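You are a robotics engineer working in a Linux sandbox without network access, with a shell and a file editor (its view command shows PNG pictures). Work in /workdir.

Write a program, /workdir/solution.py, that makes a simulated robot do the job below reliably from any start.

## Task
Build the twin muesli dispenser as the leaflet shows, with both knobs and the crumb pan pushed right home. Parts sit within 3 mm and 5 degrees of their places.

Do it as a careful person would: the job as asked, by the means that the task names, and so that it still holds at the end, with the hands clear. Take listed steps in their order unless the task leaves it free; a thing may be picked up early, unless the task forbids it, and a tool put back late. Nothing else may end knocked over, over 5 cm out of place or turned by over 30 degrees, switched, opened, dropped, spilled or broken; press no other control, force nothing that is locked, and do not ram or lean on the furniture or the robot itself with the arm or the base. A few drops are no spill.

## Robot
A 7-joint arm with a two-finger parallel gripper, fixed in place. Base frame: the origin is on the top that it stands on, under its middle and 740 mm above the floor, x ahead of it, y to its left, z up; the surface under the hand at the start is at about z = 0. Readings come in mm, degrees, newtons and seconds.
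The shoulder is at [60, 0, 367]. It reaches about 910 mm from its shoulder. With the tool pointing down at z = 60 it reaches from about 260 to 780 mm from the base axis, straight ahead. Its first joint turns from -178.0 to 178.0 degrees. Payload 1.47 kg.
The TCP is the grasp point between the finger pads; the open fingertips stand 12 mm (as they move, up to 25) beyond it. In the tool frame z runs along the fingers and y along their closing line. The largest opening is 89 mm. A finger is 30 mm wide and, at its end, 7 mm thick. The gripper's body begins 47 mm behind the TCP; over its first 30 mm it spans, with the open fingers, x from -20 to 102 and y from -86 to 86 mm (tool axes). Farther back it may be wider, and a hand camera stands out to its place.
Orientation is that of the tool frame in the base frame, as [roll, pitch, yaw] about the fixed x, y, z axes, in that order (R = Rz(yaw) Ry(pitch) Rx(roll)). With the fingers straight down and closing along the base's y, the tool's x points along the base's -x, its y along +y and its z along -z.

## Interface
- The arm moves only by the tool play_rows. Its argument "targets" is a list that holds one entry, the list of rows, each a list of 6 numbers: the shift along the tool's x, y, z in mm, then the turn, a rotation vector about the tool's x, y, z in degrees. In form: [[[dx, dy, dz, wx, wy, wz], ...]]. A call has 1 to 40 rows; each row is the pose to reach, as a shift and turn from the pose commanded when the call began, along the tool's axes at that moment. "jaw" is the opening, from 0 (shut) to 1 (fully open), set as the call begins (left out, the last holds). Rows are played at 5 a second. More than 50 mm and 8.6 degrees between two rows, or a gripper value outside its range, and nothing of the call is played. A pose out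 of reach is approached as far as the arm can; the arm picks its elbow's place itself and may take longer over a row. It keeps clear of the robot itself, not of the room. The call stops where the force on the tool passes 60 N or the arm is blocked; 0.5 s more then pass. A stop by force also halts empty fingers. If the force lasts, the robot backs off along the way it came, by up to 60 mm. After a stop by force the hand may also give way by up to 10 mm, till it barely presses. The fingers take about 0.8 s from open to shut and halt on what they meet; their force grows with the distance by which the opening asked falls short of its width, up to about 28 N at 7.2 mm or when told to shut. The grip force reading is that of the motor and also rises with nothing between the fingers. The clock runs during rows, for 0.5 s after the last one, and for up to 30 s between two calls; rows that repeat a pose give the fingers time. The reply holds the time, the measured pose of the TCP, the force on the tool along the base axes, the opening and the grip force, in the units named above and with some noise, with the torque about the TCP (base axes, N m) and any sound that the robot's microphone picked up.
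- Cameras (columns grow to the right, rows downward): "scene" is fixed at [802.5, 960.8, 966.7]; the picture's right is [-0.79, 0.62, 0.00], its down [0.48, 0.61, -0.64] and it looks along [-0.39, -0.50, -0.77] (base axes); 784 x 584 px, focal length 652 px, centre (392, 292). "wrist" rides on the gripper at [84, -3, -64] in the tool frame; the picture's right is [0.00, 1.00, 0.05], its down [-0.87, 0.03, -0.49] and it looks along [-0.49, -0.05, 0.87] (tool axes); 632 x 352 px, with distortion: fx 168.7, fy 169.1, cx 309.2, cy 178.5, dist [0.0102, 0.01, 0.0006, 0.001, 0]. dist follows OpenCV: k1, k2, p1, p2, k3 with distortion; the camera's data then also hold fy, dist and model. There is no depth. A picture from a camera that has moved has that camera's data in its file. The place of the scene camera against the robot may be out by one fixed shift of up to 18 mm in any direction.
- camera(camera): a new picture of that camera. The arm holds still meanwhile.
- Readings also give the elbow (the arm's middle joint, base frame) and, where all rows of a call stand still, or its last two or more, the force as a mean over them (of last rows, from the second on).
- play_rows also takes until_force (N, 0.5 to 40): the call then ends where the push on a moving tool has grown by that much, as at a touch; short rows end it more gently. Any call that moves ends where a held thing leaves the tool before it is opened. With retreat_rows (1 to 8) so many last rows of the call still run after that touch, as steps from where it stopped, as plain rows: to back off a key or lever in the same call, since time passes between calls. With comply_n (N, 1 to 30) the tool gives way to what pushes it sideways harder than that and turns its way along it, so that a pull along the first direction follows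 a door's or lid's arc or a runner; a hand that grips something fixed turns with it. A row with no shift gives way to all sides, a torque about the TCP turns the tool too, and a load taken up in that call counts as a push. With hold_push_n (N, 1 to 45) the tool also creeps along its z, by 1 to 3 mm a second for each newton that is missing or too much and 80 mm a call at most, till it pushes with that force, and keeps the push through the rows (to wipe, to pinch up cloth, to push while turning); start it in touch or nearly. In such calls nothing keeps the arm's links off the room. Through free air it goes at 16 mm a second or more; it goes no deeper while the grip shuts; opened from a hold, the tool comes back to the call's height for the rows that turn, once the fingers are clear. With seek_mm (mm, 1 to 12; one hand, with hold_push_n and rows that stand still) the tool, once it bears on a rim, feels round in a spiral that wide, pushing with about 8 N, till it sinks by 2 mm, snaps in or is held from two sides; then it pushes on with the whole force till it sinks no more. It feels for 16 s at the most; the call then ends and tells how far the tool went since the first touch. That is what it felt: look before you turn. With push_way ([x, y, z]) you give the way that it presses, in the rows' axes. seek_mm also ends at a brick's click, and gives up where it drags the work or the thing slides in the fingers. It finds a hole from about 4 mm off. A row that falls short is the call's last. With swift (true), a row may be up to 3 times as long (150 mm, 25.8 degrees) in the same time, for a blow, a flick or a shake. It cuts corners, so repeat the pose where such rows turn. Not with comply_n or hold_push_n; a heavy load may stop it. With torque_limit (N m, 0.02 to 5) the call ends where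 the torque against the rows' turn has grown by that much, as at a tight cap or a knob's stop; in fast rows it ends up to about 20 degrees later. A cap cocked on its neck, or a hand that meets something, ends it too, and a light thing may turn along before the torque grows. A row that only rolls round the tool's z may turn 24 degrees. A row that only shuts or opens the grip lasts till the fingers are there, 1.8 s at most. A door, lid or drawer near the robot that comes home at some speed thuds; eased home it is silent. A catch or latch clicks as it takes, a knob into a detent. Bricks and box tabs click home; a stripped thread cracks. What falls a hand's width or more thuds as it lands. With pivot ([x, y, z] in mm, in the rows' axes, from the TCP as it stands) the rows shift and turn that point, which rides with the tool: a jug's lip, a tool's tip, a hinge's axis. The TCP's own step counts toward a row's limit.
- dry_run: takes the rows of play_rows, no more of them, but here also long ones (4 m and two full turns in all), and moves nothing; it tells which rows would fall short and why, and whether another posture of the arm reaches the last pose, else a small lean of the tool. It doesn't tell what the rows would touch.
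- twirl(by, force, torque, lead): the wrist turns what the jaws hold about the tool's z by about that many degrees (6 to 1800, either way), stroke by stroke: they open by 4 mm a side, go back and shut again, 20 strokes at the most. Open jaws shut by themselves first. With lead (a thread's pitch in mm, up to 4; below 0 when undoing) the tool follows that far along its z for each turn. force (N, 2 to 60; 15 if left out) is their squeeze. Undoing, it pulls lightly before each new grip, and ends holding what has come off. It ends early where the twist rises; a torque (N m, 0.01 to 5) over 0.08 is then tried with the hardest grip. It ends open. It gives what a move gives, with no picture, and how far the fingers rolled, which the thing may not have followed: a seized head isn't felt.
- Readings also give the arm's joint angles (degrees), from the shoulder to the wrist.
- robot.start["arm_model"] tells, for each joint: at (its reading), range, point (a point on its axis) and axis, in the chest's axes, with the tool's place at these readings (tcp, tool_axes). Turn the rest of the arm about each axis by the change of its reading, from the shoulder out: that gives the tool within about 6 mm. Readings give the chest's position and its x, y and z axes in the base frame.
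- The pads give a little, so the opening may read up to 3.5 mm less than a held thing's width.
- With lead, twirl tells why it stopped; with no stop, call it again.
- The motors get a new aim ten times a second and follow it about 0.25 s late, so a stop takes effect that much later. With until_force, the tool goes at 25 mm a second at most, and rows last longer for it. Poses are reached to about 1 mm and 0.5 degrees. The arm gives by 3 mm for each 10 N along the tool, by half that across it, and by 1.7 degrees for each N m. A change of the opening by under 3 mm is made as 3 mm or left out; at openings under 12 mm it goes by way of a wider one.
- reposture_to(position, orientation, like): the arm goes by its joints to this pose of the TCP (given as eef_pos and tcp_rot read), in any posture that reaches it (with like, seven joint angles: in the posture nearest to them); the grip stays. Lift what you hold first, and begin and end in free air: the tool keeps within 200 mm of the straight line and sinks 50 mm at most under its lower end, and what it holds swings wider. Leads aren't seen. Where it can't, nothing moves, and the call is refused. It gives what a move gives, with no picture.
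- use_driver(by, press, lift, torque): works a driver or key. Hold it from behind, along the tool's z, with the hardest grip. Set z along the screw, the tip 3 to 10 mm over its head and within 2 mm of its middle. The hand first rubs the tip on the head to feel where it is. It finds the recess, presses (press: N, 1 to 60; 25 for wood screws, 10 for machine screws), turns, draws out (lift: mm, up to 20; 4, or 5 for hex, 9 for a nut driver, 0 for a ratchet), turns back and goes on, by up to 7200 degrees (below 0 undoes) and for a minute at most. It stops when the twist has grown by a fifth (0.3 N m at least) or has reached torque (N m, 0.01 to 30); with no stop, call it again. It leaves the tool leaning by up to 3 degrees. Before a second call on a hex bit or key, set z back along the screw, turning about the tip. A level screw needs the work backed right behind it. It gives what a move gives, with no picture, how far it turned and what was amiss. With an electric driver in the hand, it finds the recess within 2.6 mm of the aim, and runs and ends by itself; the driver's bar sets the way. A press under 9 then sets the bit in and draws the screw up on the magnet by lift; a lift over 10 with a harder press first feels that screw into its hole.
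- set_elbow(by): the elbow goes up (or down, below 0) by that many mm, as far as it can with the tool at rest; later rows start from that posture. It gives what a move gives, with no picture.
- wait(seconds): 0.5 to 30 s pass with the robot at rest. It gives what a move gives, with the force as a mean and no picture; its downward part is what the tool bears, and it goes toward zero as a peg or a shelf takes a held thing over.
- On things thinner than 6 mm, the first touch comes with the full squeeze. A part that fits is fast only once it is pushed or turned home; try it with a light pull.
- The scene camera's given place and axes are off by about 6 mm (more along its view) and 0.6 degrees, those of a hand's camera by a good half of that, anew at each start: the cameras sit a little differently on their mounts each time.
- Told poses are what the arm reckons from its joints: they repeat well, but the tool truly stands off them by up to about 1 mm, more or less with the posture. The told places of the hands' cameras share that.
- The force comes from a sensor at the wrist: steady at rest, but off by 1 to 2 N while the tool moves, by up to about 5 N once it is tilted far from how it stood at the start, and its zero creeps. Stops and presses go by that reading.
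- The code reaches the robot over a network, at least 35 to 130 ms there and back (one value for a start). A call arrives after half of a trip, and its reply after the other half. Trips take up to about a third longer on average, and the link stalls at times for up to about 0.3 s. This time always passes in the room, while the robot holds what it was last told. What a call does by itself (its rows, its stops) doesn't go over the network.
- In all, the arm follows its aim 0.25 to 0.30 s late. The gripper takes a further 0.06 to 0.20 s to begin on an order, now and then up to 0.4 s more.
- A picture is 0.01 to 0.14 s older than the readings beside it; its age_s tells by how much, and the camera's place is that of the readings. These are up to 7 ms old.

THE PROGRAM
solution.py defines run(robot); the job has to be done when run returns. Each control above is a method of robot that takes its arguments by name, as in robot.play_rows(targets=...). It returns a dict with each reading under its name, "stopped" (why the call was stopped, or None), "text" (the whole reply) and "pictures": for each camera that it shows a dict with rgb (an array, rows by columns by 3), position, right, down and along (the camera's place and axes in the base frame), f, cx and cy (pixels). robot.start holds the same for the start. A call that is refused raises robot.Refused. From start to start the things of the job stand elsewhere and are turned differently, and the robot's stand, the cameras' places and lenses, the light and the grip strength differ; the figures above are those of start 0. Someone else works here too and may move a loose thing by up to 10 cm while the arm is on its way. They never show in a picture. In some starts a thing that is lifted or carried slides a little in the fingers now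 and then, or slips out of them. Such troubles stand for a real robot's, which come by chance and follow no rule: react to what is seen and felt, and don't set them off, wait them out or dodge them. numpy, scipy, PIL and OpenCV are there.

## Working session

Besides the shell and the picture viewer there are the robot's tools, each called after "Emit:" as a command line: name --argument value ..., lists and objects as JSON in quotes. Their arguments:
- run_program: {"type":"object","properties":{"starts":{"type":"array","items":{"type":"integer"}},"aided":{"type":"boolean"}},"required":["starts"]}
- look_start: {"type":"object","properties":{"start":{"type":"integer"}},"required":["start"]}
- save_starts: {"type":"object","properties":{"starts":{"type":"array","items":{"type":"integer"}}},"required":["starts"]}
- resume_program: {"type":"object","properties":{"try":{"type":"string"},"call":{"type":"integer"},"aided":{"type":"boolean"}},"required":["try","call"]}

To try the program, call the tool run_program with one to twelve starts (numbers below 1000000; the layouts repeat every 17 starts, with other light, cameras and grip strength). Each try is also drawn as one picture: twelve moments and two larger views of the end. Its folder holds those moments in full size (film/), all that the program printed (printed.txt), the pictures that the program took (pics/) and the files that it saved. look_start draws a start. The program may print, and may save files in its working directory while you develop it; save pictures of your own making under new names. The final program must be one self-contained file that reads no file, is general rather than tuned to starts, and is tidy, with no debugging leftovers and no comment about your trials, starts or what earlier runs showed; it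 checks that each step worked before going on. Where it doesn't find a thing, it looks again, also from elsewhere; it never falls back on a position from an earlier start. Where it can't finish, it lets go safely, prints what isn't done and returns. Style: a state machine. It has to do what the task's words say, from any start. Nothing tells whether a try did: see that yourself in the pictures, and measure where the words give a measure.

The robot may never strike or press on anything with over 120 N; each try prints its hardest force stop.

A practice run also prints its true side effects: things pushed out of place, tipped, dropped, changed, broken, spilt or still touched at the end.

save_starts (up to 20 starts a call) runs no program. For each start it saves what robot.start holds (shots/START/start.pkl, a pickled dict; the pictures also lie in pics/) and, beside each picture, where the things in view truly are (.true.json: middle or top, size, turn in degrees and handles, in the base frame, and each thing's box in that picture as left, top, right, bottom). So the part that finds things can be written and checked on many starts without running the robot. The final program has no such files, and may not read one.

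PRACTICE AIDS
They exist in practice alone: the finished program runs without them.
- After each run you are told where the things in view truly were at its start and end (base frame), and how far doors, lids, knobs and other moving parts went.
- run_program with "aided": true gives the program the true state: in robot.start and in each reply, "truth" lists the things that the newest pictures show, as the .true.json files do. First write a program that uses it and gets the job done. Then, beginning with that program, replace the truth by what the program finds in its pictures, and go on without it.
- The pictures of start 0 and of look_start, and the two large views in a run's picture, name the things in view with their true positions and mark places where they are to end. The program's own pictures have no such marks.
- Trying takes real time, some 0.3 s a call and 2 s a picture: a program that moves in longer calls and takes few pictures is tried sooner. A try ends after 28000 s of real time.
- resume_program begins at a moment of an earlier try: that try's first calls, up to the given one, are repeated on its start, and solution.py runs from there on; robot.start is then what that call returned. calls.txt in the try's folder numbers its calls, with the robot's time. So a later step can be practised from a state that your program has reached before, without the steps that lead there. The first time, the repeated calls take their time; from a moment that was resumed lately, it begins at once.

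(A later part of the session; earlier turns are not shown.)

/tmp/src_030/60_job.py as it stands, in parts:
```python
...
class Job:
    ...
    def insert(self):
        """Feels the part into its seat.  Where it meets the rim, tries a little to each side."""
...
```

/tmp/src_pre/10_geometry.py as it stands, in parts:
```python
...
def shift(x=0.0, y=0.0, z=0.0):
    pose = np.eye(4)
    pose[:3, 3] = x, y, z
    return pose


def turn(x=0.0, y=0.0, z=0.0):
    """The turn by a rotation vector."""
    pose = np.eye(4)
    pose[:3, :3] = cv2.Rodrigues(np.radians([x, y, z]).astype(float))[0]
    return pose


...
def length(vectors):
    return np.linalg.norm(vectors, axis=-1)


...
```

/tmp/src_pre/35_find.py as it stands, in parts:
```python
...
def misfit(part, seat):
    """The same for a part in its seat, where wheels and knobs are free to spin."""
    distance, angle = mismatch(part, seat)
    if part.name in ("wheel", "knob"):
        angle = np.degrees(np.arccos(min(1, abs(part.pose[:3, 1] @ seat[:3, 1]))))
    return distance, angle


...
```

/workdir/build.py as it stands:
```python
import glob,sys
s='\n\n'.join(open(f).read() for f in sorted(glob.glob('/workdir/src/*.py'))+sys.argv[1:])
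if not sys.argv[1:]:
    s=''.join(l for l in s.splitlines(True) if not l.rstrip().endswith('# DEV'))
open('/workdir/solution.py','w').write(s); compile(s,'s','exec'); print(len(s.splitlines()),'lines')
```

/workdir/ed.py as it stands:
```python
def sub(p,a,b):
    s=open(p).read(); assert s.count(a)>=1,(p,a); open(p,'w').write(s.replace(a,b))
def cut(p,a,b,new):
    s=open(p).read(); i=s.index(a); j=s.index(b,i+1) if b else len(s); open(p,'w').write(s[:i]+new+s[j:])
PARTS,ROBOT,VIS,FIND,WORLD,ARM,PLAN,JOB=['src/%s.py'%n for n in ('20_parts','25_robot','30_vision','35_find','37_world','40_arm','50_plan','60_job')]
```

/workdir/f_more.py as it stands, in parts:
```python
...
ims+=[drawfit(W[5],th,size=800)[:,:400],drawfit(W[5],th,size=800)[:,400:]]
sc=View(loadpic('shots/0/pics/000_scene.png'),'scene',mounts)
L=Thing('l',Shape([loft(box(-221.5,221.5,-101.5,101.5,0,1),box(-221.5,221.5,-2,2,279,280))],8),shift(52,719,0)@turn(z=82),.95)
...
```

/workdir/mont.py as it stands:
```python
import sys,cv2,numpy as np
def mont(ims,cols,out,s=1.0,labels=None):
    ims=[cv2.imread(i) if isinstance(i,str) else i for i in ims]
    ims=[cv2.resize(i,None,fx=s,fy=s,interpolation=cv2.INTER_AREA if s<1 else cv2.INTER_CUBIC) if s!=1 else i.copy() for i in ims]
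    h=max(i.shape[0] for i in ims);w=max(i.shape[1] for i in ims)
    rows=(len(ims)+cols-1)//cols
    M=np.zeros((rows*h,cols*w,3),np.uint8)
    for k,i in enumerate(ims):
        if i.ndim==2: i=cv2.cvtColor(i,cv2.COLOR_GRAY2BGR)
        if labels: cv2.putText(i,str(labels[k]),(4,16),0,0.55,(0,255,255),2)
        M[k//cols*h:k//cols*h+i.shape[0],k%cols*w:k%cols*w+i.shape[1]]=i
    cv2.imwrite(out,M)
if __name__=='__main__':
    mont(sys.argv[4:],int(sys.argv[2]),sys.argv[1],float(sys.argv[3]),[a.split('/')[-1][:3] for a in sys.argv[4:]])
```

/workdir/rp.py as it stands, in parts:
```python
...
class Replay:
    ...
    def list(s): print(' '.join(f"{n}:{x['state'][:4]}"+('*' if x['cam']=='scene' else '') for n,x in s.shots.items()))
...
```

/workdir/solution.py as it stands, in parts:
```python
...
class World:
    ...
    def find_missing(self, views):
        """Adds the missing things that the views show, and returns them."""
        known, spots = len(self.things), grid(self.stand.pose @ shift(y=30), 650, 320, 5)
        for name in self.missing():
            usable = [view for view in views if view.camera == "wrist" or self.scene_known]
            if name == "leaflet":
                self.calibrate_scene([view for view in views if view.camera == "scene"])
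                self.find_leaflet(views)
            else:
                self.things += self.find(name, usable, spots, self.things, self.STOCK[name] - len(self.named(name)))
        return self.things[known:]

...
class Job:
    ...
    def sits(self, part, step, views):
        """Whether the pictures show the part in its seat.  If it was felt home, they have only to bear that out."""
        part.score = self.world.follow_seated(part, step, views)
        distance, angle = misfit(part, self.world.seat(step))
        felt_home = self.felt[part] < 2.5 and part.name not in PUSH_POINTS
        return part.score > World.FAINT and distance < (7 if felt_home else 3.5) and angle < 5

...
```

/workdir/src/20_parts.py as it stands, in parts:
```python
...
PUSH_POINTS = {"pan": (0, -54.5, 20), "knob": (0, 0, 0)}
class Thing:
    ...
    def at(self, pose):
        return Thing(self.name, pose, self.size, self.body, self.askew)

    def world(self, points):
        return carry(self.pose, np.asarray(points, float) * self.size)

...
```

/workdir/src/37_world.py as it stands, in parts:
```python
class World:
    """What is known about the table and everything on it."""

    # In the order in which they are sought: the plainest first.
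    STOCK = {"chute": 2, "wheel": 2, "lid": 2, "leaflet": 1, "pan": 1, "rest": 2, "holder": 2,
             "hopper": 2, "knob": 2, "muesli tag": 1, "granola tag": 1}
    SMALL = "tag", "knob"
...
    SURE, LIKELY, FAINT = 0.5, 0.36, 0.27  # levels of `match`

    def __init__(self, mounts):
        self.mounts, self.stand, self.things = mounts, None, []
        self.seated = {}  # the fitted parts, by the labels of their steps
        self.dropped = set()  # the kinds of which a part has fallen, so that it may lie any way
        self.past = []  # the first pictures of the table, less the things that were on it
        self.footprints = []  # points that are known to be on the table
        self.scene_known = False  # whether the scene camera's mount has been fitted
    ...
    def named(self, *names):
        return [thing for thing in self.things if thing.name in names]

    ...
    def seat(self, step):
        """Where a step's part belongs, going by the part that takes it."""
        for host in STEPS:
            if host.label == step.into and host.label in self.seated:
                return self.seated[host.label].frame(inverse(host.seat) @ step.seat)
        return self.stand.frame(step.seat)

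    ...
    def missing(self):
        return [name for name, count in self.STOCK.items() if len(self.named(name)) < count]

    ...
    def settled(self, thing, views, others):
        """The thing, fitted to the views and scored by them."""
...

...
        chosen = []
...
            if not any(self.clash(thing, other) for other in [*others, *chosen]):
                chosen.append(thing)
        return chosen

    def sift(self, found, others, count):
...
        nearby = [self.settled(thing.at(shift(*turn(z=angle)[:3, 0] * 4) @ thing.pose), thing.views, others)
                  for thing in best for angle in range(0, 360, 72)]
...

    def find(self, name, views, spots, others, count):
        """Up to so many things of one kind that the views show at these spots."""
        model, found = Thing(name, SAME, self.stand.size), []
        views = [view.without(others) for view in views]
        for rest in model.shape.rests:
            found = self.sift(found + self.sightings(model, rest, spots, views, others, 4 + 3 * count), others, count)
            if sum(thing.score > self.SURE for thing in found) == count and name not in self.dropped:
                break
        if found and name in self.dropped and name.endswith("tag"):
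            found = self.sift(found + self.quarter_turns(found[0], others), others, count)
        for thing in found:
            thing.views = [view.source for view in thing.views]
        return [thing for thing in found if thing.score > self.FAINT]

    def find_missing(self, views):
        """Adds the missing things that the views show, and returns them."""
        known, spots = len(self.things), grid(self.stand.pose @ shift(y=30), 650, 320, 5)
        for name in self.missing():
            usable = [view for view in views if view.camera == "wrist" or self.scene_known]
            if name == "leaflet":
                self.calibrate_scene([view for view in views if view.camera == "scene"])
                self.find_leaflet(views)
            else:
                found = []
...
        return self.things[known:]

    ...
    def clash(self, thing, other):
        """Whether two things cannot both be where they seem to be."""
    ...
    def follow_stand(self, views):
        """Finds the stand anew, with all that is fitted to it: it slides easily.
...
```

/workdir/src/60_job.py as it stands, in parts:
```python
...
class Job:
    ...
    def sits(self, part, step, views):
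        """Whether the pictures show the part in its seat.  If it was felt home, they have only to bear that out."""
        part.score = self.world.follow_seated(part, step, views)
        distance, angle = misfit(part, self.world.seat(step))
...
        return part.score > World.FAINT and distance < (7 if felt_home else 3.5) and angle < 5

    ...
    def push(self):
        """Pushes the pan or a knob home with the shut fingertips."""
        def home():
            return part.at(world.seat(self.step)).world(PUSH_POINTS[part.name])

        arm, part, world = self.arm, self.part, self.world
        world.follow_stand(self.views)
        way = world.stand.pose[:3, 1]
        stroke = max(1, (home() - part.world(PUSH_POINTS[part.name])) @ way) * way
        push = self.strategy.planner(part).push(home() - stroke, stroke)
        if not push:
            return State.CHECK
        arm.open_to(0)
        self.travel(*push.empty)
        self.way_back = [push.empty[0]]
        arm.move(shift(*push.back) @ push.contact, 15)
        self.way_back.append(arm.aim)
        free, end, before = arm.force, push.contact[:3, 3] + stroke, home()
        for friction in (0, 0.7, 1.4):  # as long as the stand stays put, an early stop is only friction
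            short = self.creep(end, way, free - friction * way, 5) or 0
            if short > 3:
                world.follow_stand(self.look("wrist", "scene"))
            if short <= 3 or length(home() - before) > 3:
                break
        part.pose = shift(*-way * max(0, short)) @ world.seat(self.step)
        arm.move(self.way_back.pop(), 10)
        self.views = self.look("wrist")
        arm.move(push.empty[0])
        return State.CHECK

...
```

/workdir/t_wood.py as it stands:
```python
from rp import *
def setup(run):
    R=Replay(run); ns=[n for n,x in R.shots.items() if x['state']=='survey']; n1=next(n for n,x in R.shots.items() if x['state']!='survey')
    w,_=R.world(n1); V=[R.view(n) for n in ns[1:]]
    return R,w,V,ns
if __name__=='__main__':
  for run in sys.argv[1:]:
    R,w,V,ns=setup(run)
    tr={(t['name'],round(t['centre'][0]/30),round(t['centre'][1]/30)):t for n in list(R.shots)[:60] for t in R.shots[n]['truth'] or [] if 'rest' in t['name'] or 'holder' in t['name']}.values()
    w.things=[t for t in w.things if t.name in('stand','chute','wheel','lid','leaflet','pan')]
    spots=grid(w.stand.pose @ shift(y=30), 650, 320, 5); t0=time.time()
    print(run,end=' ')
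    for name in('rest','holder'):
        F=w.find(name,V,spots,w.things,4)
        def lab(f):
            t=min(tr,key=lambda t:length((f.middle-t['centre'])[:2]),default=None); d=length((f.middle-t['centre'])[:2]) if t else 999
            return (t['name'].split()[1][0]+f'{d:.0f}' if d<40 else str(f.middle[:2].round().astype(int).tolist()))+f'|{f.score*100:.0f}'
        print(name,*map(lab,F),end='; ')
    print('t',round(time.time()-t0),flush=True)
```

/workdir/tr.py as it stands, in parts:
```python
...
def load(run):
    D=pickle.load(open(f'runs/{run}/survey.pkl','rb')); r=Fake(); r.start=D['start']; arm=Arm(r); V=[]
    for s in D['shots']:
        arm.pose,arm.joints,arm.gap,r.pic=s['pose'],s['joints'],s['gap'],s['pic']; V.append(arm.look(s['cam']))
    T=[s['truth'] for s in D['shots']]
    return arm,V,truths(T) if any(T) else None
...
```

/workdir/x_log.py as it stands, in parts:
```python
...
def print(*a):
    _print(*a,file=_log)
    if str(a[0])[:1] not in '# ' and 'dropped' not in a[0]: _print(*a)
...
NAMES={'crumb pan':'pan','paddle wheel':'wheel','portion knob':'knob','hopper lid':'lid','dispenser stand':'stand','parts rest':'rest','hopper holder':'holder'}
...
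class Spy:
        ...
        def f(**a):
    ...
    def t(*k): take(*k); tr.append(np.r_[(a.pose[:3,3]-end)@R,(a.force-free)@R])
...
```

```bash
cd /workdir; cat > /tmp/e.py <<'EOF'
import sys; sys.path.insert(0,'/workdir')
from ed import *
cut(WORLD,'    def sift(self, found, others, count):','    def find(self, name','''    def distinct(self, found, others):
        """Those of the sightings that can all be true, the best first."""
        chosen = []
        for thing in sorted(found, key=lambda thing: -thing.score):
            if not any(self.clash(thing, other) for other in [*others, *chosen]):
                chosen.append(thing)
        return chosen

    def sift(self, found, others, count):
        """The best of the sightings, after trying each a little to every side."""
        best = self.distinct(found, others)[:count + 2]
        nearby = [self.settled(thing.at(shift(*turn(z=angle)[:3, 0] * 4) @ thing.pose), thing.views, others)
                  for thing in best for angle in range(0, 360, 72)]
        return self.distinct(best + nearby, others)[:count]

''')
sub(WORLD,'''                self.things += self.find(name, usable, spots, self.things, self.STOCK[name] - len(self.named(name)))
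''','''                found = []
                for kind in self.missing():
                    if kind == name or {kind, name} == self.ALIKE:
                        found += self.find(kind, usable, spots, self.things, self.STOCK[kind] - len(self.named(kind)))
                self.things += self.distinct(found, [])
''')
sub(WORLD,'''    SMALL = "tag", "knob"
''','''    SMALL = "tag", "knob"
    ALIKE = {"rest", "holder"}  # easily taken for each other, so they are sought together
''')
sub(JOB,'''        felt_home = self.felt[part] < 2.5 and part.name not in PUSH_POINTS
''','''        felt_home = self.felt[part] < 2.5 and part.name != "knob"  # which may have given way in the fingers
''')
sub(JOB,'''        world.follow_stand(self.views)
        if self.sits(''','''        world.follow_stand(self.views)
        if step.short:  # it is where the push ended, but the stand may have slid on
            self.felt[part] = misfit(part, world.seat(step))[0]
        if self.sits(''')
EOF
python3 /tmp/e.py; export OMP_NUM_THREADS=1 OPENBLAS_NUM_THREADS=1; cat > t.py <<'EOF'
from t_wood import *
for run in sys.argv[1:]:
    R,w,V,ns=setup(run); t0=time.time()
    w.things=[t for t in w.things if t.name in('stand','chute','wheel','lid','leaflet','pan')]
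    tr=[t for n in list(R.shots)[:45] for t in R.shots[n]['truth'] or []]
    F=w.find_missing(V)
    print(run,*[f"{f.name[:4]}:{min([length(f.middle-t['centre']) for t in tr if NAMES.get(t['name'],t['name'])==f.name]+[999]):.0f}|{f.score*100:.0f}" for f in F],w.missing(),round(time.time()-t0),flush=True)
EOF
(python3 t.py 051_start123 042_start110 030_start58 024_start46 > a.txt 2>&1 & python3 t.py 026_start42 036_start81 043_start82 020_start7 > b.txt 2>&1; wait); cat a.txt b.txt
```

```text
051_start123 hold:1|73 hold:2|73 rest:1|55 rest:2|40 hopp:2|47 hopp:2|37 knob:3|55 knob:2|42 mues:2|44 gran:2|40 [] 71
042_start110 hold:1|72 hold:1|68 rest:1|52 rest:1|47 hopp:2|40 hopp:2|38 knob:1|48 knob:3|43 mues:1|43 gran:1|34 [] 68
030_start58 hold:2|69 rest:2|60 hold:1|60 rest:1|59 hopp:3|52 hopp:1|40 knob:2|59 knob:1|55 mues:1|63 gran:1|55 [] 53
024_start46 hold:717|80 hold:2|56 rest:1|55 rest:3|49 hopp:3|48 hopp:1|39 knob:2|53 knob:1|51 mues:2|57 gran:0|40 [] 58
026_start42 hold:3|73 hold:2|70 rest:2|56 rest:3|49 hopp:2|43 hopp:3|42 knob:2|49 knob:2|43 mues:2|40 gran:3|36 [] 69
036_start81 hold:1|72 hold:752|67 rest:0|56 rest:0|43 hopp:2|42 hopp:1|37 knob:2|59 knob:2|56 mues:1|63 gran:2|66 [] 53
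043_start82 hold:2|68 rest:2|60 hold:3|48 rest:2|48 hopp:2|48 hopp:3|35 knob:2|59 knob:2|52 mues:3|40 gran:2|58 [] 59
020_start7 hold:2|72 hold:1|60 rest:1|56 rest:2|48 hopp:1|50 hopp:2|47 knob:1|65 knob:2|62 mues:1|65 gran:1|62 [] 42
```

```bash
cd /workdir; python3 build.py; grep -n "DEV\|truth\|pickle\|open(" solution.py; python3 -m pyflakes solution.py 2>&1 | head; awk 'length>121' solution.py | wc -l; cp solution.py solution_v2.py.txt; rm -rf /tmp/src_v2; cp -r src /tmp/src_v2
```

```text
2472 lines
python3.13: No module named pyflakes
2
```

Emit:
run_program --starts '[140,161,166,136]'

```text
start 140: the program ran to its end; ended at 1166 s after 856 calls; force stops 0; side effects: none; picture: runs/052_start140/film.png
truly, at the start (base frame, mm): crumb pan middle [451.0, 376.0, 10.0], turned 75.0 degrees; muesli tag middle [319.0, -105.0, 20.0], turned -154.0 degrees; chute middle [119.0, 417.0, 38.0], turned 114.0 degrees; paddle wheel middle [217.0, 175.0, 12.0], turned 90.0 degrees; portion knob middle [479.0, 587.0, 14.0], turned -116.0 degrees; hopper middle [391.0, 13.0, 34.0], turned -119.0 degrees; hopper lid middle [460.0, 125.0, 9.0], turned 67.0 degrees; granola tag middle [446.0, 541.0, 20.0], turned -121.0 degrees; chute middle [279.0, 588.0, 38.0], turned 144.0 degrees; paddle wheel middle [365.0, 577.0, 12.0], turned 77.0 degrees; portion knob middle [390.0, -111.0, 14.0], turned -144.0 degrees; hopper middle [184.0, 693.0, 64.0], turned 178.0 degrees; hopper lid middle [490.0, 696.0, 9.0], turned 12.0 degrees; dispenser stand middle [274.0, 382.0, 58.0], turned 84.0 degrees
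truly, at the end (base frame, mm): crumb pan middle [264.0, 383.0, 20.0], turned 84.0 degrees; muesli tag middle [278.0, 260.0, 133.0], turned -96.0 degrees; chute middle [265.0, 447.0, 133.0], turned 83.0 degrees; portion knob middle [279.0, 445.0, 140.0], turned 83.0 degrees; hopper lid middle [265.0, 446.0, 315.0], turned 83.0 degrees; granola tag middle [303.0, 500.0, 133.0], turned -96.0 degrees; paddle wheel middle [264.0, 447.0, 140.0], turned 83.0 degrees; hopper middle [266.0, 446.0, 235.0], turned 83.0 degrees; hopper lid middle [251.0, 319.0, 315.0], turned 84.0 degrees; dispenser stand middle [268.0, 382.0, 58.0], turned 84.0 degrees
APPROACH: the pan is not where it was
The dispenser is built.

start 161: the program ran to its end; ended at 1746 s after 960 calls; force stops 1, the hardest at 75 N; side effects: none; picture: runs/052_start161/film.png
truly, at the start (base frame, mm): crumb pan middle [598.0, -23.0, 10.0], turned 40.0 degrees; muesli tag middle [277.0, -396.0, 20.0], turned 11.0 degrees; chute middle [295.0, 153.0, 38.0], turned -62.0 degrees; paddle wheel middle [259.0, -75.0, 12.0], turned 25.0 degrees; portion knob middle [449.0, -245.0, 14.0], turned 79.0 degrees; hopper middle [144.0, -306.0, 65.0], turned -44.0 degrees; hopper lid middle [694.0, 140.0, 8.0], turned -129.0 degrees; granola tag middle [472.0, -189.0, 20.0], turned 78.0 degrees; chute middle [507.0, 397.0, 38.0], turned -161.0 degrees; paddle wheel middle [618.0, 289.0, 12.0], turned 35.0 degrees; portion knob middle [223.0, -397.0, 14.0], turned 12.0 degrees; hopper middle [618.0, 484.0, 40.0], turned -142.0 degrees; hopper lid middle [839.0, 296.0, 8.0], turned 81.0 degrees; parts rest middle [458.0, -208.0, 3.0], turned 79.0 degrees; hopper holder middle [218.0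, -205.0, 3.0], turned 47.0 degrees; dispenser stand middle [449.0, 90.0, 59.0], turned 53.0 degrees
truly, at the end (base frame, mm): crumb pan middle [446.0, 93.0, 20.0], turned 53.0 degrees; muesli tag middle [392.0, -25.0, 137.0], turned 53.0 degrees; chute middle [401.0, 43.0, 138.0], turned -127.0 degrees; paddle wheel middle [400.0, 44.0, 144.0], turned -127.0 degrees; portion knob middle [413.0, 34.0, 144.0], turned 53.0 degrees; hopper middle [401.0, 44.0, 243.0], turned -127.0 degrees; hopper lid middle [694.0, 140.0, 8.0], turned -129.0 degrees; chute middle [481.0, 149.0, 138.0], turned -127.0 degrees; paddle wheel middle [481.0, 150.0, 144.0], turned 54.0 degrees; portion knob middle [494.0, 141.0, 144.0], turned 54.0 degrees; hopper middle [618.0, 484.0, 40.0], turned -142.0 degrees; hopper lid middle [586.0, -62.0, 8.0], turned -180.0 degrees; hopper holder middle [707.0, 352.0, 3.0], turned 50.0 degrees
GRASP: stopped in row 9: the held thing left the tool; the commanded pose is now the measured one
APPROACH: stopped in row 3: the force on the tool passed its limit at 75 N (the readings are from after the stop); the commanded pose is now the measured one
CHOOSE: there is no way to take the hopper
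CHOOSE: there is no way to take the hopper
APPROACH: the hopper is not where it was
APPROACH: the hopper is not where it was
SEARCH: not found: hopper
Not fitted: right hopper, left lid, right lid

start 166: the program ran to its end; ended at 1188 s after 875 calls; force stops 0; side effects: none; picture: runs/052_start166/film.png
truly, at the start (base frame, mm): crumb pan middle [526.0, -134.0, 12.0], turned -122.0 degrees; muesli tag middle [402.0, -320.0, 23.0], turned -142.0 degrees; chute middle [189.0, -126.0, 42.0], turned 75.0 degrees; paddle wheel middle [268.0, -186.0, 14.0], turned 46.0 degrees; portion knob middle [350.0, -361.0, 16.0], turned 45.0 degrees; hopper middle [41.0, -415.0, 50.0], turned -83.0 degrees; hopper lid middle [256.0, -415.0, 10.0], turned 61.0 degrees; granola tag middle [673.0, 33.0, 23.0], turned -156.0 degrees; chute middle [463.0, 230.0, 42.0], turned -168.0 degrees; paddle wheel middle [579.0, 144.0, 14.0], turned 15.0 degrees; portion knob middle [612.0, 3.0, 16.0], turned 31.0 degrees; hopper middle [649.0, 405.0, 71.0], turned 109.0 degrees; hopper lid middle [699.0, 260.0, 10.0], turned 143.0 degrees; dispenser stand middle [384.0, 2.0, 64.0], turned 50.0 degrees; parts rest middle [380.0, -334.0, 5.0], turned 45.0 degrees; parts rest middle [647.0, 22.0, 5.0], turned 31.0 degrees
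truly, at the end (base frame, mm): crumb pan middle [378.0, 7.0, 22.0], turned 50.0 degrees; muesli tag middle [316.0, -115.0, 147.0], turned -130.0 degrees; chute middle [328.0, -44.0, 147.0], turned -130.0 degrees; paddle wheel middle [416.0, 65.0, 154.0], turned -130.0 degrees; portion knob middle [340.0, -54.0, 154.0], turned 50.0 degrees; hopper middle [328.0, -44.0, 259.0], turned -130.0 degrees; hopper lid middle [327.0, -44.0, 346.0], turned 50.0 degrees; granola tag middle [486.0, 90.0, 147.0], turned -130.0 degrees; chute middle [418.0, 64.0, 147.0], turned -130.0 degrees; paddle wheel middle [327.0, -43.0, 154.0], turned 50.0 degrees; portion knob middle [429.0, 54.0, 154.0], turned 50.0 degrees; hopper middle [418.0, 64.0, 259.0], turned 49.0 degrees; hopper lid middle [417.0, 64.0, 346.0], turned 49.0 degrees
GRASP: stopped in row 8: the held thing left the tool; the commanded pose is now the measured one
GRASP: stopped in row 6: the held thing left the tool; the commanded pose is now the measured one
The dispenser is built.

start 136: the program ran to its end; ended at 1259 s after 827 calls; force stops 0; side effects: none; picture: runs/052_start136/film.png
truly, at the start (base frame, mm): crumb pan middle [487.0, 317.0, 18.0], turned 94.0 degrees; muesli tag middle [508.0, 535.0, 29.0], turned -99.0 degrees; chute middle [187.0, 66.0, 48.0], turned 81.0 degrees; paddle wheel middle [311.0, 96.0, 20.0], turned 88.0 degrees; portion knob middle [404.0, -4.0, 22.0], turned -13.0 degrees; hopper middle [279.0, -138.0, 76.0], turned 178.0 degrees; hopper lid middle [491.0, 124.0, 16.0], turned -84.0 degrees; granola tag middle [454.0, -48.0, 29.0], turned 166.0 degrees; chute middle [151.0, 374.0, 48.0], turned -112.0 degrees; paddle wheel middle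 [370.0, 565.0, 20.0], turned 113.0 degrees; portion knob middle [471.0, 473.0, 22.0], turned 86.0 degrees; hopper middle [363.0, 784.0, 76.0], turned 178.0 degrees; hopper lid middle [526.0, 645.0, 16.0], turned 0.0 degrees; dispenser stand middle [300.0, 313.0, 70.0], turned 84.0 degrees; leaflet middle [52.0, 719.0, 133.0], turned 82.0 degrees; hopper holder middle [306.0, 656.0, 11.0], turned 60.0 degrees
truly, at the end (base frame, mm): crumb pan middle [294.0, 315.0, 28.0], turned 83.0 degrees; muesli tag middle [308.0, 180.0, 151.0], turned -97.0 degrees; chute middle [296.0, 383.0, 151.0], turned 83.0 degrees; paddle wheel middle [295.0, 382.0, 158.0], turned -97.0 degrees; portion knob middle [311.0, 380.0, 158.0], turned 83.0 degrees; hopper middle [296.0, 383.0, 261.0], turned -97.0 degrees; hopper lid middle [296.0, 383.0, 347.0], turned -97.0 degrees; granola tag middle [338.0, 440.0, 151.0], turned -97.0 degrees; chute middle [280.0, 245.0, 151.0], turned -97.0 degrees; paddle wheel middle [279.0, 245.0, 158.0], turned 83.0 degrees; portion knob middle [295.0, 243.0, 158.0], turned 83.0 degrees; hopper middle [279.0, 244.0, 261.0], turned -97.0 degrees; hopper lid middle [548.0, 739.0, 16.0], turned -3.0 degrees
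APPROACH: the lid is not where it was
CHOOSE: there is no way to take the lid
CHOOSE: there is no way to take the lid
CHOOSE: there is no way to take the lid
Not fitted: left lid
```

View /workdir/runs/052_start161/film.png

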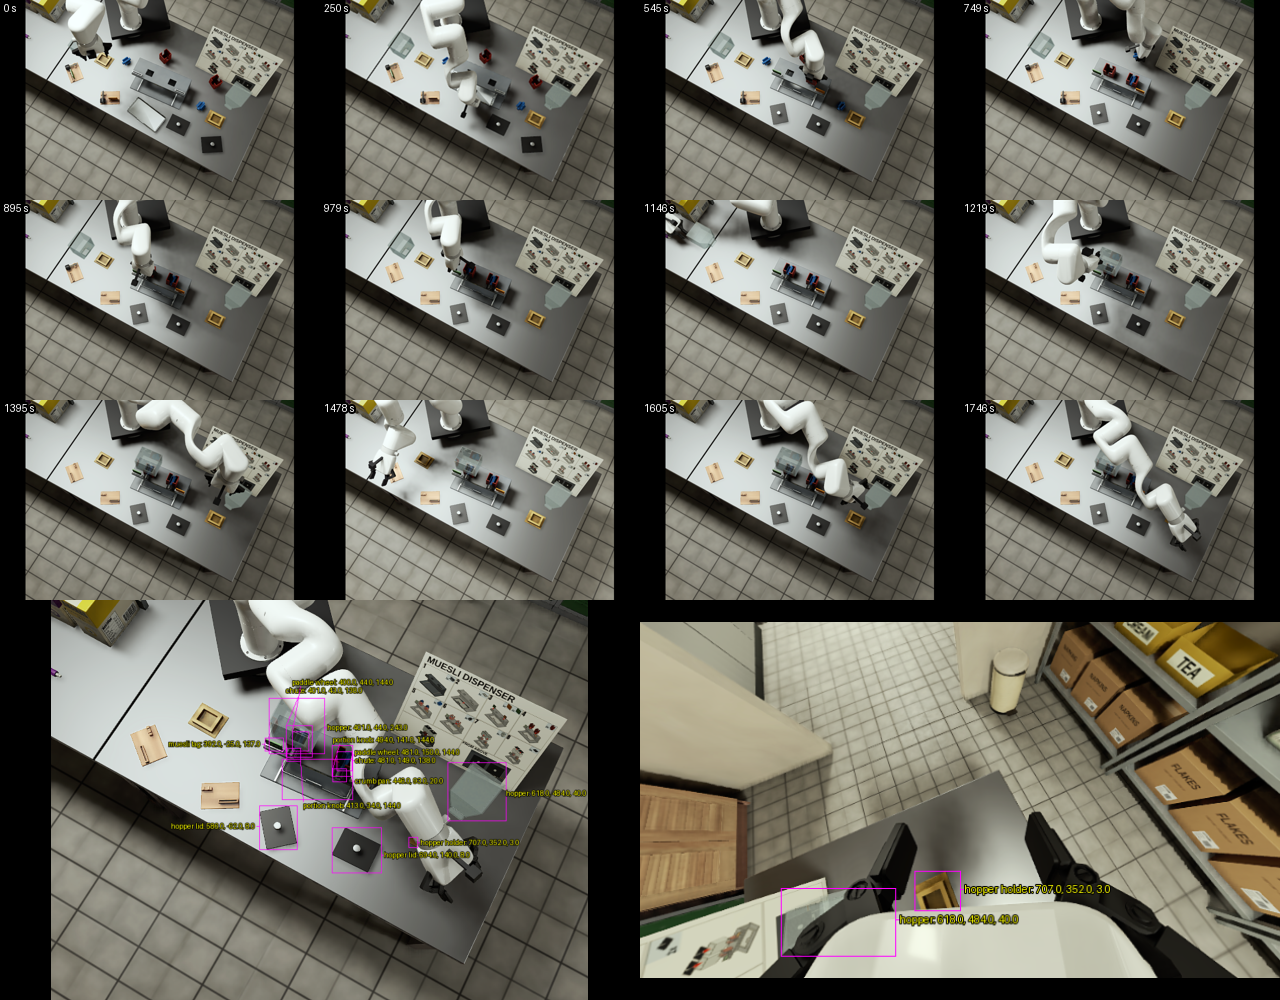

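```bash
cd /workdir; cat un.py; cat src/25_robot.py; grep -n -i "stop" runs/052_start161/calls.txt | head; head -3 runs/052_start161/calls.txt
```

```text
# views of an unaided run, with the calibration of an aided run of the same start
from rp import *
class Unaided(Replay):
    def __init__(s,aided,run):
        super().__init__(aided); s.urun=glob.glob(f'runs/*{run}')[0]
        p=s.r.start['pictures']['wrist']; s.cam=inverse(pose_of(s.r.start))@placed(p['position'],[p['right'],p['down'],p['along']])
    def uview(s,n,gap,joints=None):
        f=glob.glob(f'{s.urun}/pics/{n:03d}_*.png')[0]; cam='wrist' if 'wrist' in f else 'scene'; p=s.r.pic=loadpic(f); a=s.arm; a.gap=gap
        if cam=='wrist':
            a.pose=placed(p['position'],[p['right'],p['down'],p['along']])@inverse(s.cam)
            a.joints=a.chain.postures(a.pose)[0] if joints is None else a.chain.solve(a.pose,joints)[0]
        return a.look(cam)
# --------------------------------------------------------------------------
# The robot's own shape and kinematics
# --------------------------------------------------------------------------

WIDEST = 88.8


def fingertip(gap):
    """How far the fingertips stand beyond the TCP at this opening."""
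    return np.sqrt(55**2 - (gap / 2 - 8.95) ** 2) - 30.04


def finger_solids(gap):
    tip, half, solids = fingertip(gap), gap / 2, []
    for side in (-1, 1):
        for half_x, start, end, inner, outer in ((16, 41, 0, 0.9, 6.9), (8, 48, 8, 6.9, 13.9)):
            plate = loft(*[oblong(half_x, (start - end) / 2, side * (half + y), 4) for y in (inner, outer)])
            solids.append(plate[:, [0, 2, 1]] + (0, 0, tip - (start + end) / 2))
    return solids


@functools.lru_cache(maxsize=None)
def hand_body(gap, lens=None):
    """The gripper, with room to spare except on the fingers; with `lens`, its fittings too."""
    tip, half, solids = fingertip(gap), gap / 2, finger_solids(gap)
    out, back = np.interp(gap, (0, 44, 89), (54, 75, 88)), np.interp(gap, (0, 44, 89), (-41, -52, -72))
    links = [(13, -76), (half + 3, tip - 42), (half + 17, tip - 39), (half + 35, tip - 57),
             (out, back + 7), (out, back - 12), (44, -100)]
    solids += [np.array([(x, side * y, z) for y, z in links for x in (-16.5, 16.5)]) for side in (-1, 1)]
    solids += [loft(oblong(28, 42, -46), oblong(39, 54, -95), oblong(39, 54, -155)),
               loft(circle(44, -155, 8), oblong(20, 56, -160), oblong(20, 56, -185), circle(46, -290, 8))]
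    if lens:
        solids += [box(-62, -28, -19, 19, -130, -77), box(-12, 31, -18, 18, -42, 8) + lens,
                   loft(box(-5, 15, -10, 10, -42, -20) + lens, box(30, 42, -10, 10, -135, -110))]
    return Body(solids)


@functools.lru_cache(maxsize=None)
def hand_skin(gap, lens):
    return hand_body(gap, lens).skin(18)


def rod(a, b, radius):
    ball = unit(np.array([p for p in itertools.product((-1.0, 0, 1), repeat=3) if any(p)])) * radius
    return loft(ball + a, ball + b)


PEDESTAL = Thing("pedestal", SAME, body=Body(
    [box(-140, 147, -134, 213, 65, 101), loft(circle(46, 100, 8), circle(46, 900, 8)) + (-100, 170, 0)]))


class Chain:
    """The arm's kinematics.  Its methods take any number of postures at once."""

    def __init__(self, start):
        model, chest = start["arm_model"], placed(start["chest position"], start["chest axes"])
        self.zero, self.tool = np.array(model["at"]), chest @ placed(model["tcp"], model["tool_axes"])
        self.low, self.high = np.transpose(model["range"]) + [[5], [-5]]
        self.points = carry(chest, model["point"])
        self.axes = unit(np.array(model["axis"]) @ chest[:3, :3].T)
        self.crossers = np.array([np.cross(np.eye(3), axis) for axis in self.axes])
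        self.shoulder = self.points[0]

    def place(self, joints):
        """The tool's pose, and a point on each joint's axis with that axis."""
        angles = np.radians(joints - self.zero)[..., None, None]
        links = np.tile(np.eye(4), joints.shape + (1, 1))
        links[..., :3, :3] += (np.sin(angles) * self.crossers
                               + (1 - np.cos(angles)) * (self.crossers @ self.crossers))
        links[..., :3, 3] = self.points - (links[..., :3, :3] @ self.points[..., None])[..., 0]
        for k in range(1, 7):
            links[..., k, :, :] = links[..., k - 1, :, :] @ links[..., k, :, :]
        points = (links[..., :3, :3] @ self.points[..., None])[..., 0] + links[..., :3, 3]
        return links[..., 6, :, :] @ self.tool, points, (links[..., :3, :3] @ self.axes[..., None])[..., 0]

    def solve(self, pose, joints, rounds=25):
        """The postures next to `joints` that reach the pose, and which of them do."""
        for _ in range(rounds):
            tool, points, axes = self.place(joints)
            twist = Rotation.from_matrix(pose[:3, :3] @ tool[..., :3, :3].swapaxes(-1, -2)).as_rotvec()
            error = np.concatenate([(pose[:3, 3] - tool[..., :3, 3]) / 300, twist], -1)
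            reached = length(error) < 2e-3
            if reached.all():
                break
            slopes = np.concatenate([np.cross(axes, tool[..., None, :3, 3] - points) / 300, axes], -1)
            step = slopes @ np.linalg.solve(slopes.swapaxes(-1, -2) @ slopes + 1e-3 * np.eye(6),
                                            error[..., None])
            step = np.degrees(step[..., 0])
            joints = joints + step / np.maximum(1, np.abs(step).max(-1, keepdims=True) / 25)
            joints[..., 6] = wrap(joints[..., 6])
            joints[..., :6] = np.clip(joints[..., :6], self.low[:6], self.high[:6])
        return joints, reached & (joints[..., 6] > self.low[6]) & (joints[..., 6] < self.high[6])

    def postures(self, pose):
        """The postures that reach a pose, the easiest first."""
        wrist = carry(pose, (0, 0, -247)) - self.shoulder
        if length(wrist) > 725:
            return []
        bearing = self.bearing(carry(pose, (0, 0, -120)))
        roll = wrap(bearing + 90 - np.degrees(np.arctan2(-pose[1, 1], -pose[0, 1])))
        seeds = [(bearing + swivel, 25, -swivel, 135, flip, bend, wrap(roll - flip)) for swivel in (0, -50, 50)
                 for flip, bend in ((0, 40), (-90, 10), (90, 10), (-160, -15), (160, -15))]
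        joints, reached = self.solve(pose, np.array(seeds, float))
        return sorted(joints[reached], key=self.strain)

    def follow(self, poses, joints):
        """The postures along a path, as far as the arm can follow it smoothly."""
        postures = []
        for pose in poses:
            after, reached = self.solve(pose, joints, 8)
            if not reached or np.abs(after - joints).max() > 20:
                break
            joints = after
            postures.append(joints)
        return postures

    def strain(self, joints):
        """How awkward a posture is: twisted, or close to the end of a joint."""
        room = np.minimum(joints - self.low, self.high - joints) - (0, 0, 0, 25 * (joints[3] < 90), 0, 0, 0)
        return (np.abs(joints) @ (0, 0, 0.12, 0, 0.06, 0, 0.01) + 15 * (abs(joints[4]) > 100)
                + 0.7 * np.maximum(0, 15 - room).sum())

    def bearing(self, point):
        return np.degrees(np.arctan2(*(point - self.shoulder)[1::-1]))

    def around(self, bearing, radius, height):
        """A level frame at this place, its x pointing away from the shoulder."""
        return shift(*self.shoulder[:2]) @ turn(z=bearing) @ shift(radius, 0, height)

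    def limbs(self, joints):
        """The upper arm, the elbow, the forearm, its bulge and the wrist, each as (one end, the other, radius)."""
        tool, points, axes = self.place(joints)
        shoulder, _, upper, elbow, wrist = np.moveaxis(points, -2, 0)[:5]
        forearm, bulge = wrist - 330 * axes[..., 4, :], wrist - 45 * axes[..., 5, :]
        return [(shoulder, upper, 60), (elbow, forearm, 70), (forearm, wrist, 65),
                (bulge - 100 * axes[..., 4, :], bulge, 50), (wrist, tool[..., :3, 3] - 247 * tool[..., :3, 2], 65)]
1 1.0 s play_rows
2 1.1 s camera
3 3.4 s reposture_to
```

```bash
cd /workdir; awk '$2>1040 && $2<1225' runs/052_start161/calls.txt | awk '{printf "%s:%s:%s ", $1,$2,substr($4,1,4)}'; echo; ls runs/052_start161/pics | grep scene.png | tr '\n' ' ' | sed 's/_scene.png//g'; ls runs/052_start161/film
```

```text
722:1040.1:came 723:1042.2:repo 724:1042.3:came 725:1044.2:repo 726:1044.2:came 727:1047.8:repo 728:1050.4:repo 729:1050.5:came 730:1052.4:repo 731:1052.5:came 732:1052.5:came 733:1054.4:repo 734:1054.5:came 735:1057.1:repo 736:1057.2:came 737:1058.5:repo 738:1058.6:came 739:1060.1:repo 740:1060.2:came 741:1060.3:came 742:1092.5:repo 743:1094.6:repo 744:1097.8:play 745:1097.9:came 746:1098.0:came 747:1117.6:play 748:1119.2:play 749:1122.1:repo 750:1123.9:play 751:1123.9:came 752:1124.0:came 753:1145.3:play 754:1145.4:came 755:1145.6:came 756:1158.3:play 757:1159.3:play 758:1160.3:play 759:1161.3:play 760:1164.1:play 761:1164.2:came 762:1164.3:came 763:1177.2:play 764:1179.0:play 765:1182.6:play 766:1182.6:came 767:1182.7:came 768:1186.6:repo 769:1189.0:repo 770:1189.1:came 771:1189.2:came 772:1194.8:play 773:1194.9:came 774:1195.0:came 775:1197.7:play 776:1198.7:play 777:1199.8:play 778:1200.8:play 779:1201.8:play 780:1202.8:play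 781:1203.8:play 782:1204.8:play 783:1205.8:play 784:1206.8:play 785:1207.8:play 786:1208.8:play 787:1209.8:play 788:1210.9:play 789:1211.9:play 790:1212.9:play 791:1213.9:play 792:1216.1:play 793:1218.1:play 794:1218.2:came 795:1219.2:play 796:1219.2:came 797:1219.3:came 
000 002 048 059 065 075 082 088 094 099 114 118 164 170 191 194 216 223 239 242 288 292 295 307 310 350 354 368 371 395 400 414 417 439 444 458 461 489 498 519 522 542 547 561 564 592 596 610 613 636 642 647 662 665 687 693 697 709 713 724 729 738 762 771 776 782 785 792 797 801 804 827 848 857 863 887 897 904 910 917 935 944 951 972 981 987 00_0s.png
01_250s.png
02_545s.png
03_749s.png
04_895s.png
05_979s.png
06_1146s.png
07_1219s.png
08_1395s.png
09_1478s.png
10_1605s.png
11_1746s.png
```

View /workdir/runs/052_start136/film.png

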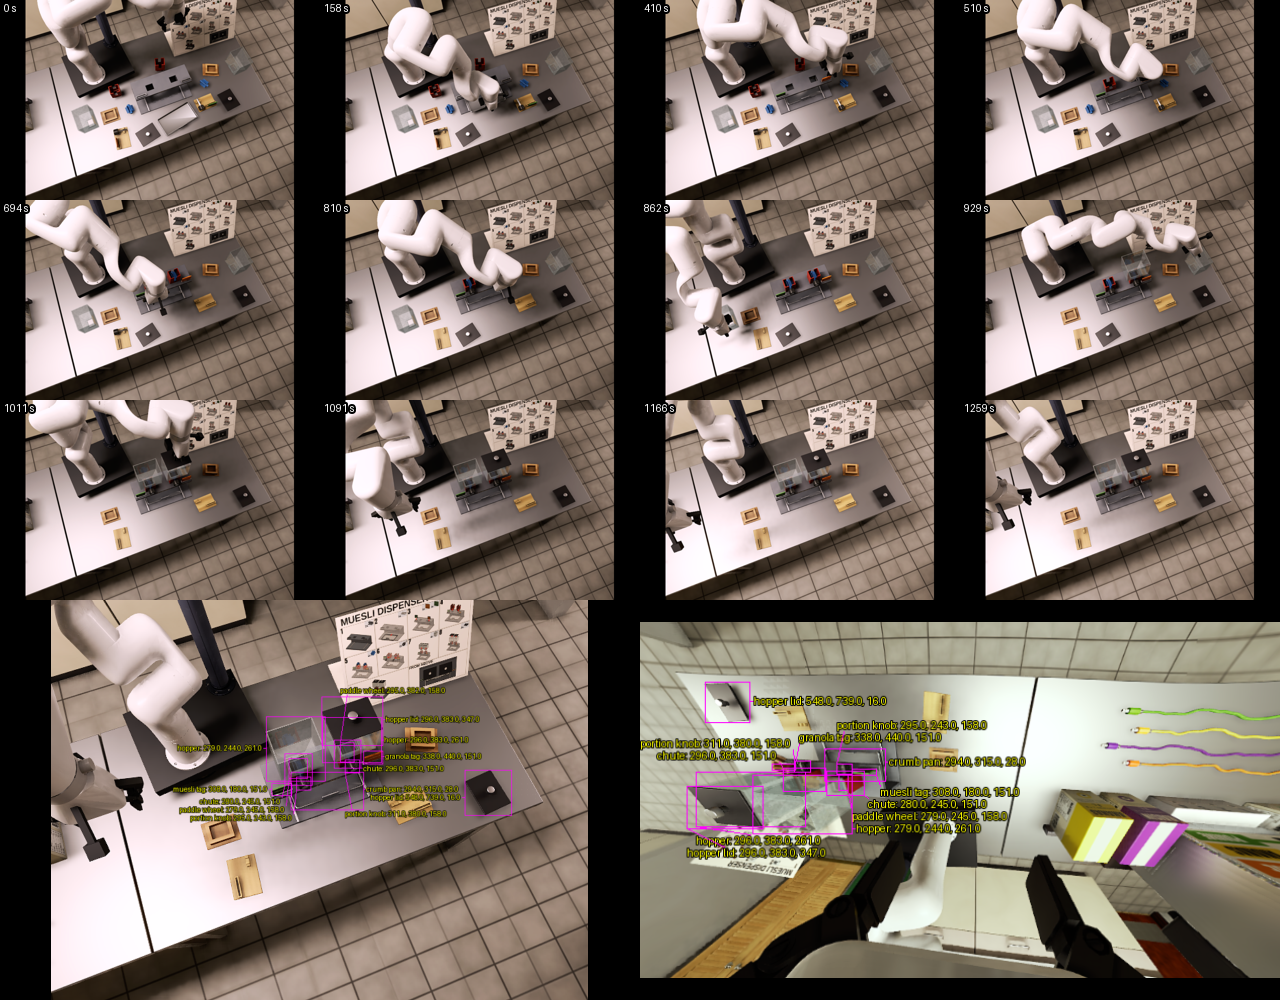

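```bash
cd /workdir; P=runs/052_start161/pics; ls $P | grep png | awk -F_ '$1>755 && $1<806' | tr '\n' ' '; python3 mont.py v/a.png 3 0.66 $P/776_scene.png $P/782_scene.png $P/792_scene.png $P/775_wrist.png $P/781_wrist.png $P/791_wrist.png; for n in 775 781 784 791; do python3 -c "
import json;d=json.load(open('$P/${n}_wrist.json'));print($n,d['position'],d['along'])"; done
```

```text
756_wrist.png 759_wrist.png 761_wrist.png 762_scene.png 764_wrist.png 766_wrist.png 768_wrist.png 770_wrist.png 771_scene.png 775_wrist.png 776_scene.png 781_wrist.png 782_scene.png 784_wrist.png 785_scene.png 791_wrist.png 792_scene.png 796_wrist.png 797_scene.png 800_wrist.png 801_scene.png 803_wrist.png 804_scene.png 775 [-82.2, -476.2, 300.6] [0.2647, 0.3146, -0.9116]
781 [20.4, -518.5, 300.2] [0.0987, 0.1319, -0.9863]
784 [20.3, -519.2, 176.0] [0.0989, 0.1314, -0.9864]
791 [46.7, -490.0, 137.5] [0.0978, 0.1331, -0.9863]
```

View /workdir/v/a.png

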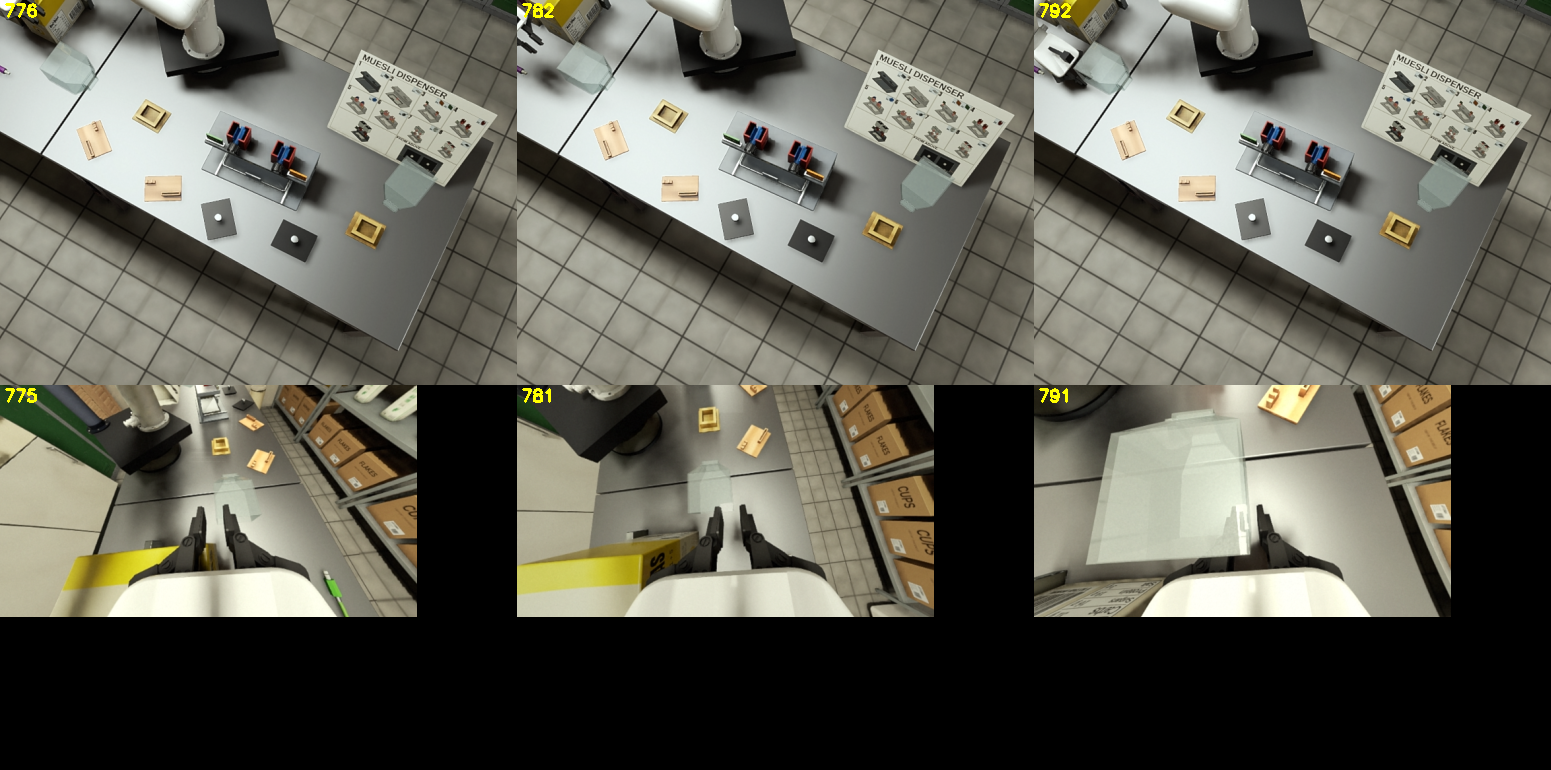

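```bash
cd /workdir; cat x_stop.py; cat runs/0[2-5]*/printed.txt | grep -E "not where it was|is gone|has been moved" | sort | uniq -c; sed -n 20,60p tr.py; ls shots | tr '\n' ' '
```

```text
Job.search=lambda s: State.DONE
     14 APPROACH: something has been moved
      1 APPROACH: the granola tag is gone
      1 APPROACH: the granola tag is not where it was
      7 APPROACH: the hopper is gone
     12 APPROACH: the hopper is not where it was
      7 APPROACH: the knob is not where it was
      2 APPROACH: the lid is gone
     13 APPROACH: the lid is not where it was
      2 APPROACH: the muesli tag is not where it was
      1 APPROACH: the pan is gone
     13 APPROACH: the pan is not where it was
      1 APPROACH: the wheel is gone
      1 APPROACH: the wheel is not where it was
        if x and not any(o.name==x.name and length(o.middle-x.middle)<10 for o in out): out.append(x)
    return out
class Fake:
    def camera(s,camera): return dict(pictures={camera:s.pic})
def load(run):
    D=pickle.load(open(f'runs/{run}/survey.pkl','rb')); r=Fake(); r.start=D['start']; arm=Arm(r); V=[]
    for s in D['shots']:
        arm.pose,arm.joints,arm.gap,r.pic=s['pose'],s['joints'],s['gap'],s['pic']; V.append(arm.look(s['cam']))
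    T=[s['truth'] for s in D['shots']]
    return arm,V,truths(T) if any(T) else None
def err(t,T):
    c=[x for x in T if x.name==t.name]
    if not c: return np.full(3,999.),999
    x=min(c,key=lambda x:length(x.middle-t.middle))
    return t.middle-x.middle,min(apart(t.pose@w,x.pose)[1] for w in t.shape.twins)
def loadw(run):
    arm,V,T=load(run); L,m=pickle.load(open(f'runs/{run}/world.pkl','rb')); arm.mounts.update(m)
    w=World(arm.mounts); w.things=[Thing(*x) for x in L]; w.stand=w.things[0]; return arm,V,T,w
def patch(v,t,size=150,pad=1.25):
    p=v.project(t.middle)[0]; r=max(length(v.project(t.world(t.body.corners))[0]-p).max()*pad,8); k=size/2/r
    return cv2.warpAffine(v.rgb[:,:,::-1],np.array([[k,0,size/2-k*p[0]],[0,k,size/2-k*p[1]]]),(size,size),flags=cv2.INTER_CUBIC)
def topview(things,centre,half=260,size=420,extra=()):
    im=np.full((size,size,3),255,np.uint8); k=size/2/half
    P=lambda p:np.rint(np.stack([(p[:,1]-centre[1])*k+size/2,(p[:,0]-centre[0])*k+size/2],1)).astype(np.int32)
    col=dict(chute=(0,0,220),wheel=(220,80,0),hopper=(180,180,0),rest=(0,150,200),holder=(0,150,200),hand=(0,160,0))
    for t in [PEDESTAL,*things,*extra]:
        for s in t.body.solids: cv2.polylines(im,[cv2.convexHull(P(t.world(s)))],True,col.get(t.name,(60,60,60)),1,cv2.LINE_AA)
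    cv2.circle(im,tuple(map(int,P(np.array([[60.,0]]))[0])),int(50*k),(0,0,0),2); return im
def world_of(i):
    g=sorted(glob.glob(f'runs/*_start{i}/survey.pkl'))
    if g: arm,V,T=load(g[0].split('/')[1])
    else:
        r=Fake(); r.start=pickle.load(open(f'runs/021_start{i+34}/log.pkl','rb'))['start']; arm=Arm(r)
        T=[Thing(*x) for x in pickle.load(open(f'runs/021_start{i+34}/world.pkl','rb'))[0]]
    st=[t for t in T if t.name=='stand'][0]
    for t in T:
        if i%17==8 and t.name=='hopper' and t.pose[2,2]<.5: t.pose=shift(*t.middle)@HALF_TURN@shift(*-t.middle)@t.pose
    if not any(t.name=='leaflet' for t in T): T.append(Thing('leaflet',st.pose@shift(378,289),1))
    return arm,T,st
0 1 10 11 12 13 14 15 16 17 18 19 2 20 21 22 23 24 25 26 27 28 29 3 31 32 33 4 5 6 7 8 9 
```

Emit:
save_starts --starts '[518,535,552,569,586,603,620,637,654,671,514,531,548,565,582,523,540,557,574,591]'

```text
shots/518: start.pkl, pics/000_scene.true.json, pics/000_wrist.true.json
shots/535: start.pkl, pics/000_scene.true.json, pics/000_wrist.true.json
shots/552: start.pkl, pics/000_scene.true.json, pics/000_wrist.true.json
shots/569: start.pkl, pics/000_scene.true.json, pics/000_wrist.true.json
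shots/586: start.pkl, pics/000_scene.true.json, pics/000_wrist.true.json
shots/603: start.pkl, pics/000_scene.true.json, pics/000_wrist.true.json
shots/620: start.pkl, pics/000_scene.true.json, pics/000_wrist.true.json
shots/637: start.pkl, pics/000_scene.true.json, pics/000_wrist.true.json
shots/654: start.pkl, pics/000_scene.true.json, pics/000_wrist.true.json
shots/671: start.pkl, pics/000_scene.true.json, pics/000_wrist.true.json
shots/514: start.pkl, pics/000_scene.true.json, pics/000_wrist.true.json
shots/531: start.pkl, pics/000_scene.true.json, pics/000_wrist.true.json
shots/548: start.pkl, pics/000_scene.true.json, pics/000_wrist.true.json
shots/565: start.pkl, pics/000_scene.true.json, pics/000_wrist.true.json
shots/582: start.pkl, pics/000_scene.true.json, pics/000_wrist.true.json
shots/523: start.pkl, pics/000_scene.true.json, pics/000_wrist.true.json
shots/540: start.pkl, pics/000_scene.true.json, pics/000_wrist.true.json
shots/557: start.pkl, pics/000_scene.true.json, pics/000_wrist.true.json
shots/574: start.pkl, pics/000_scene.true.json, pics/000_wrist.true.json
shots/591: start.pkl, 
```

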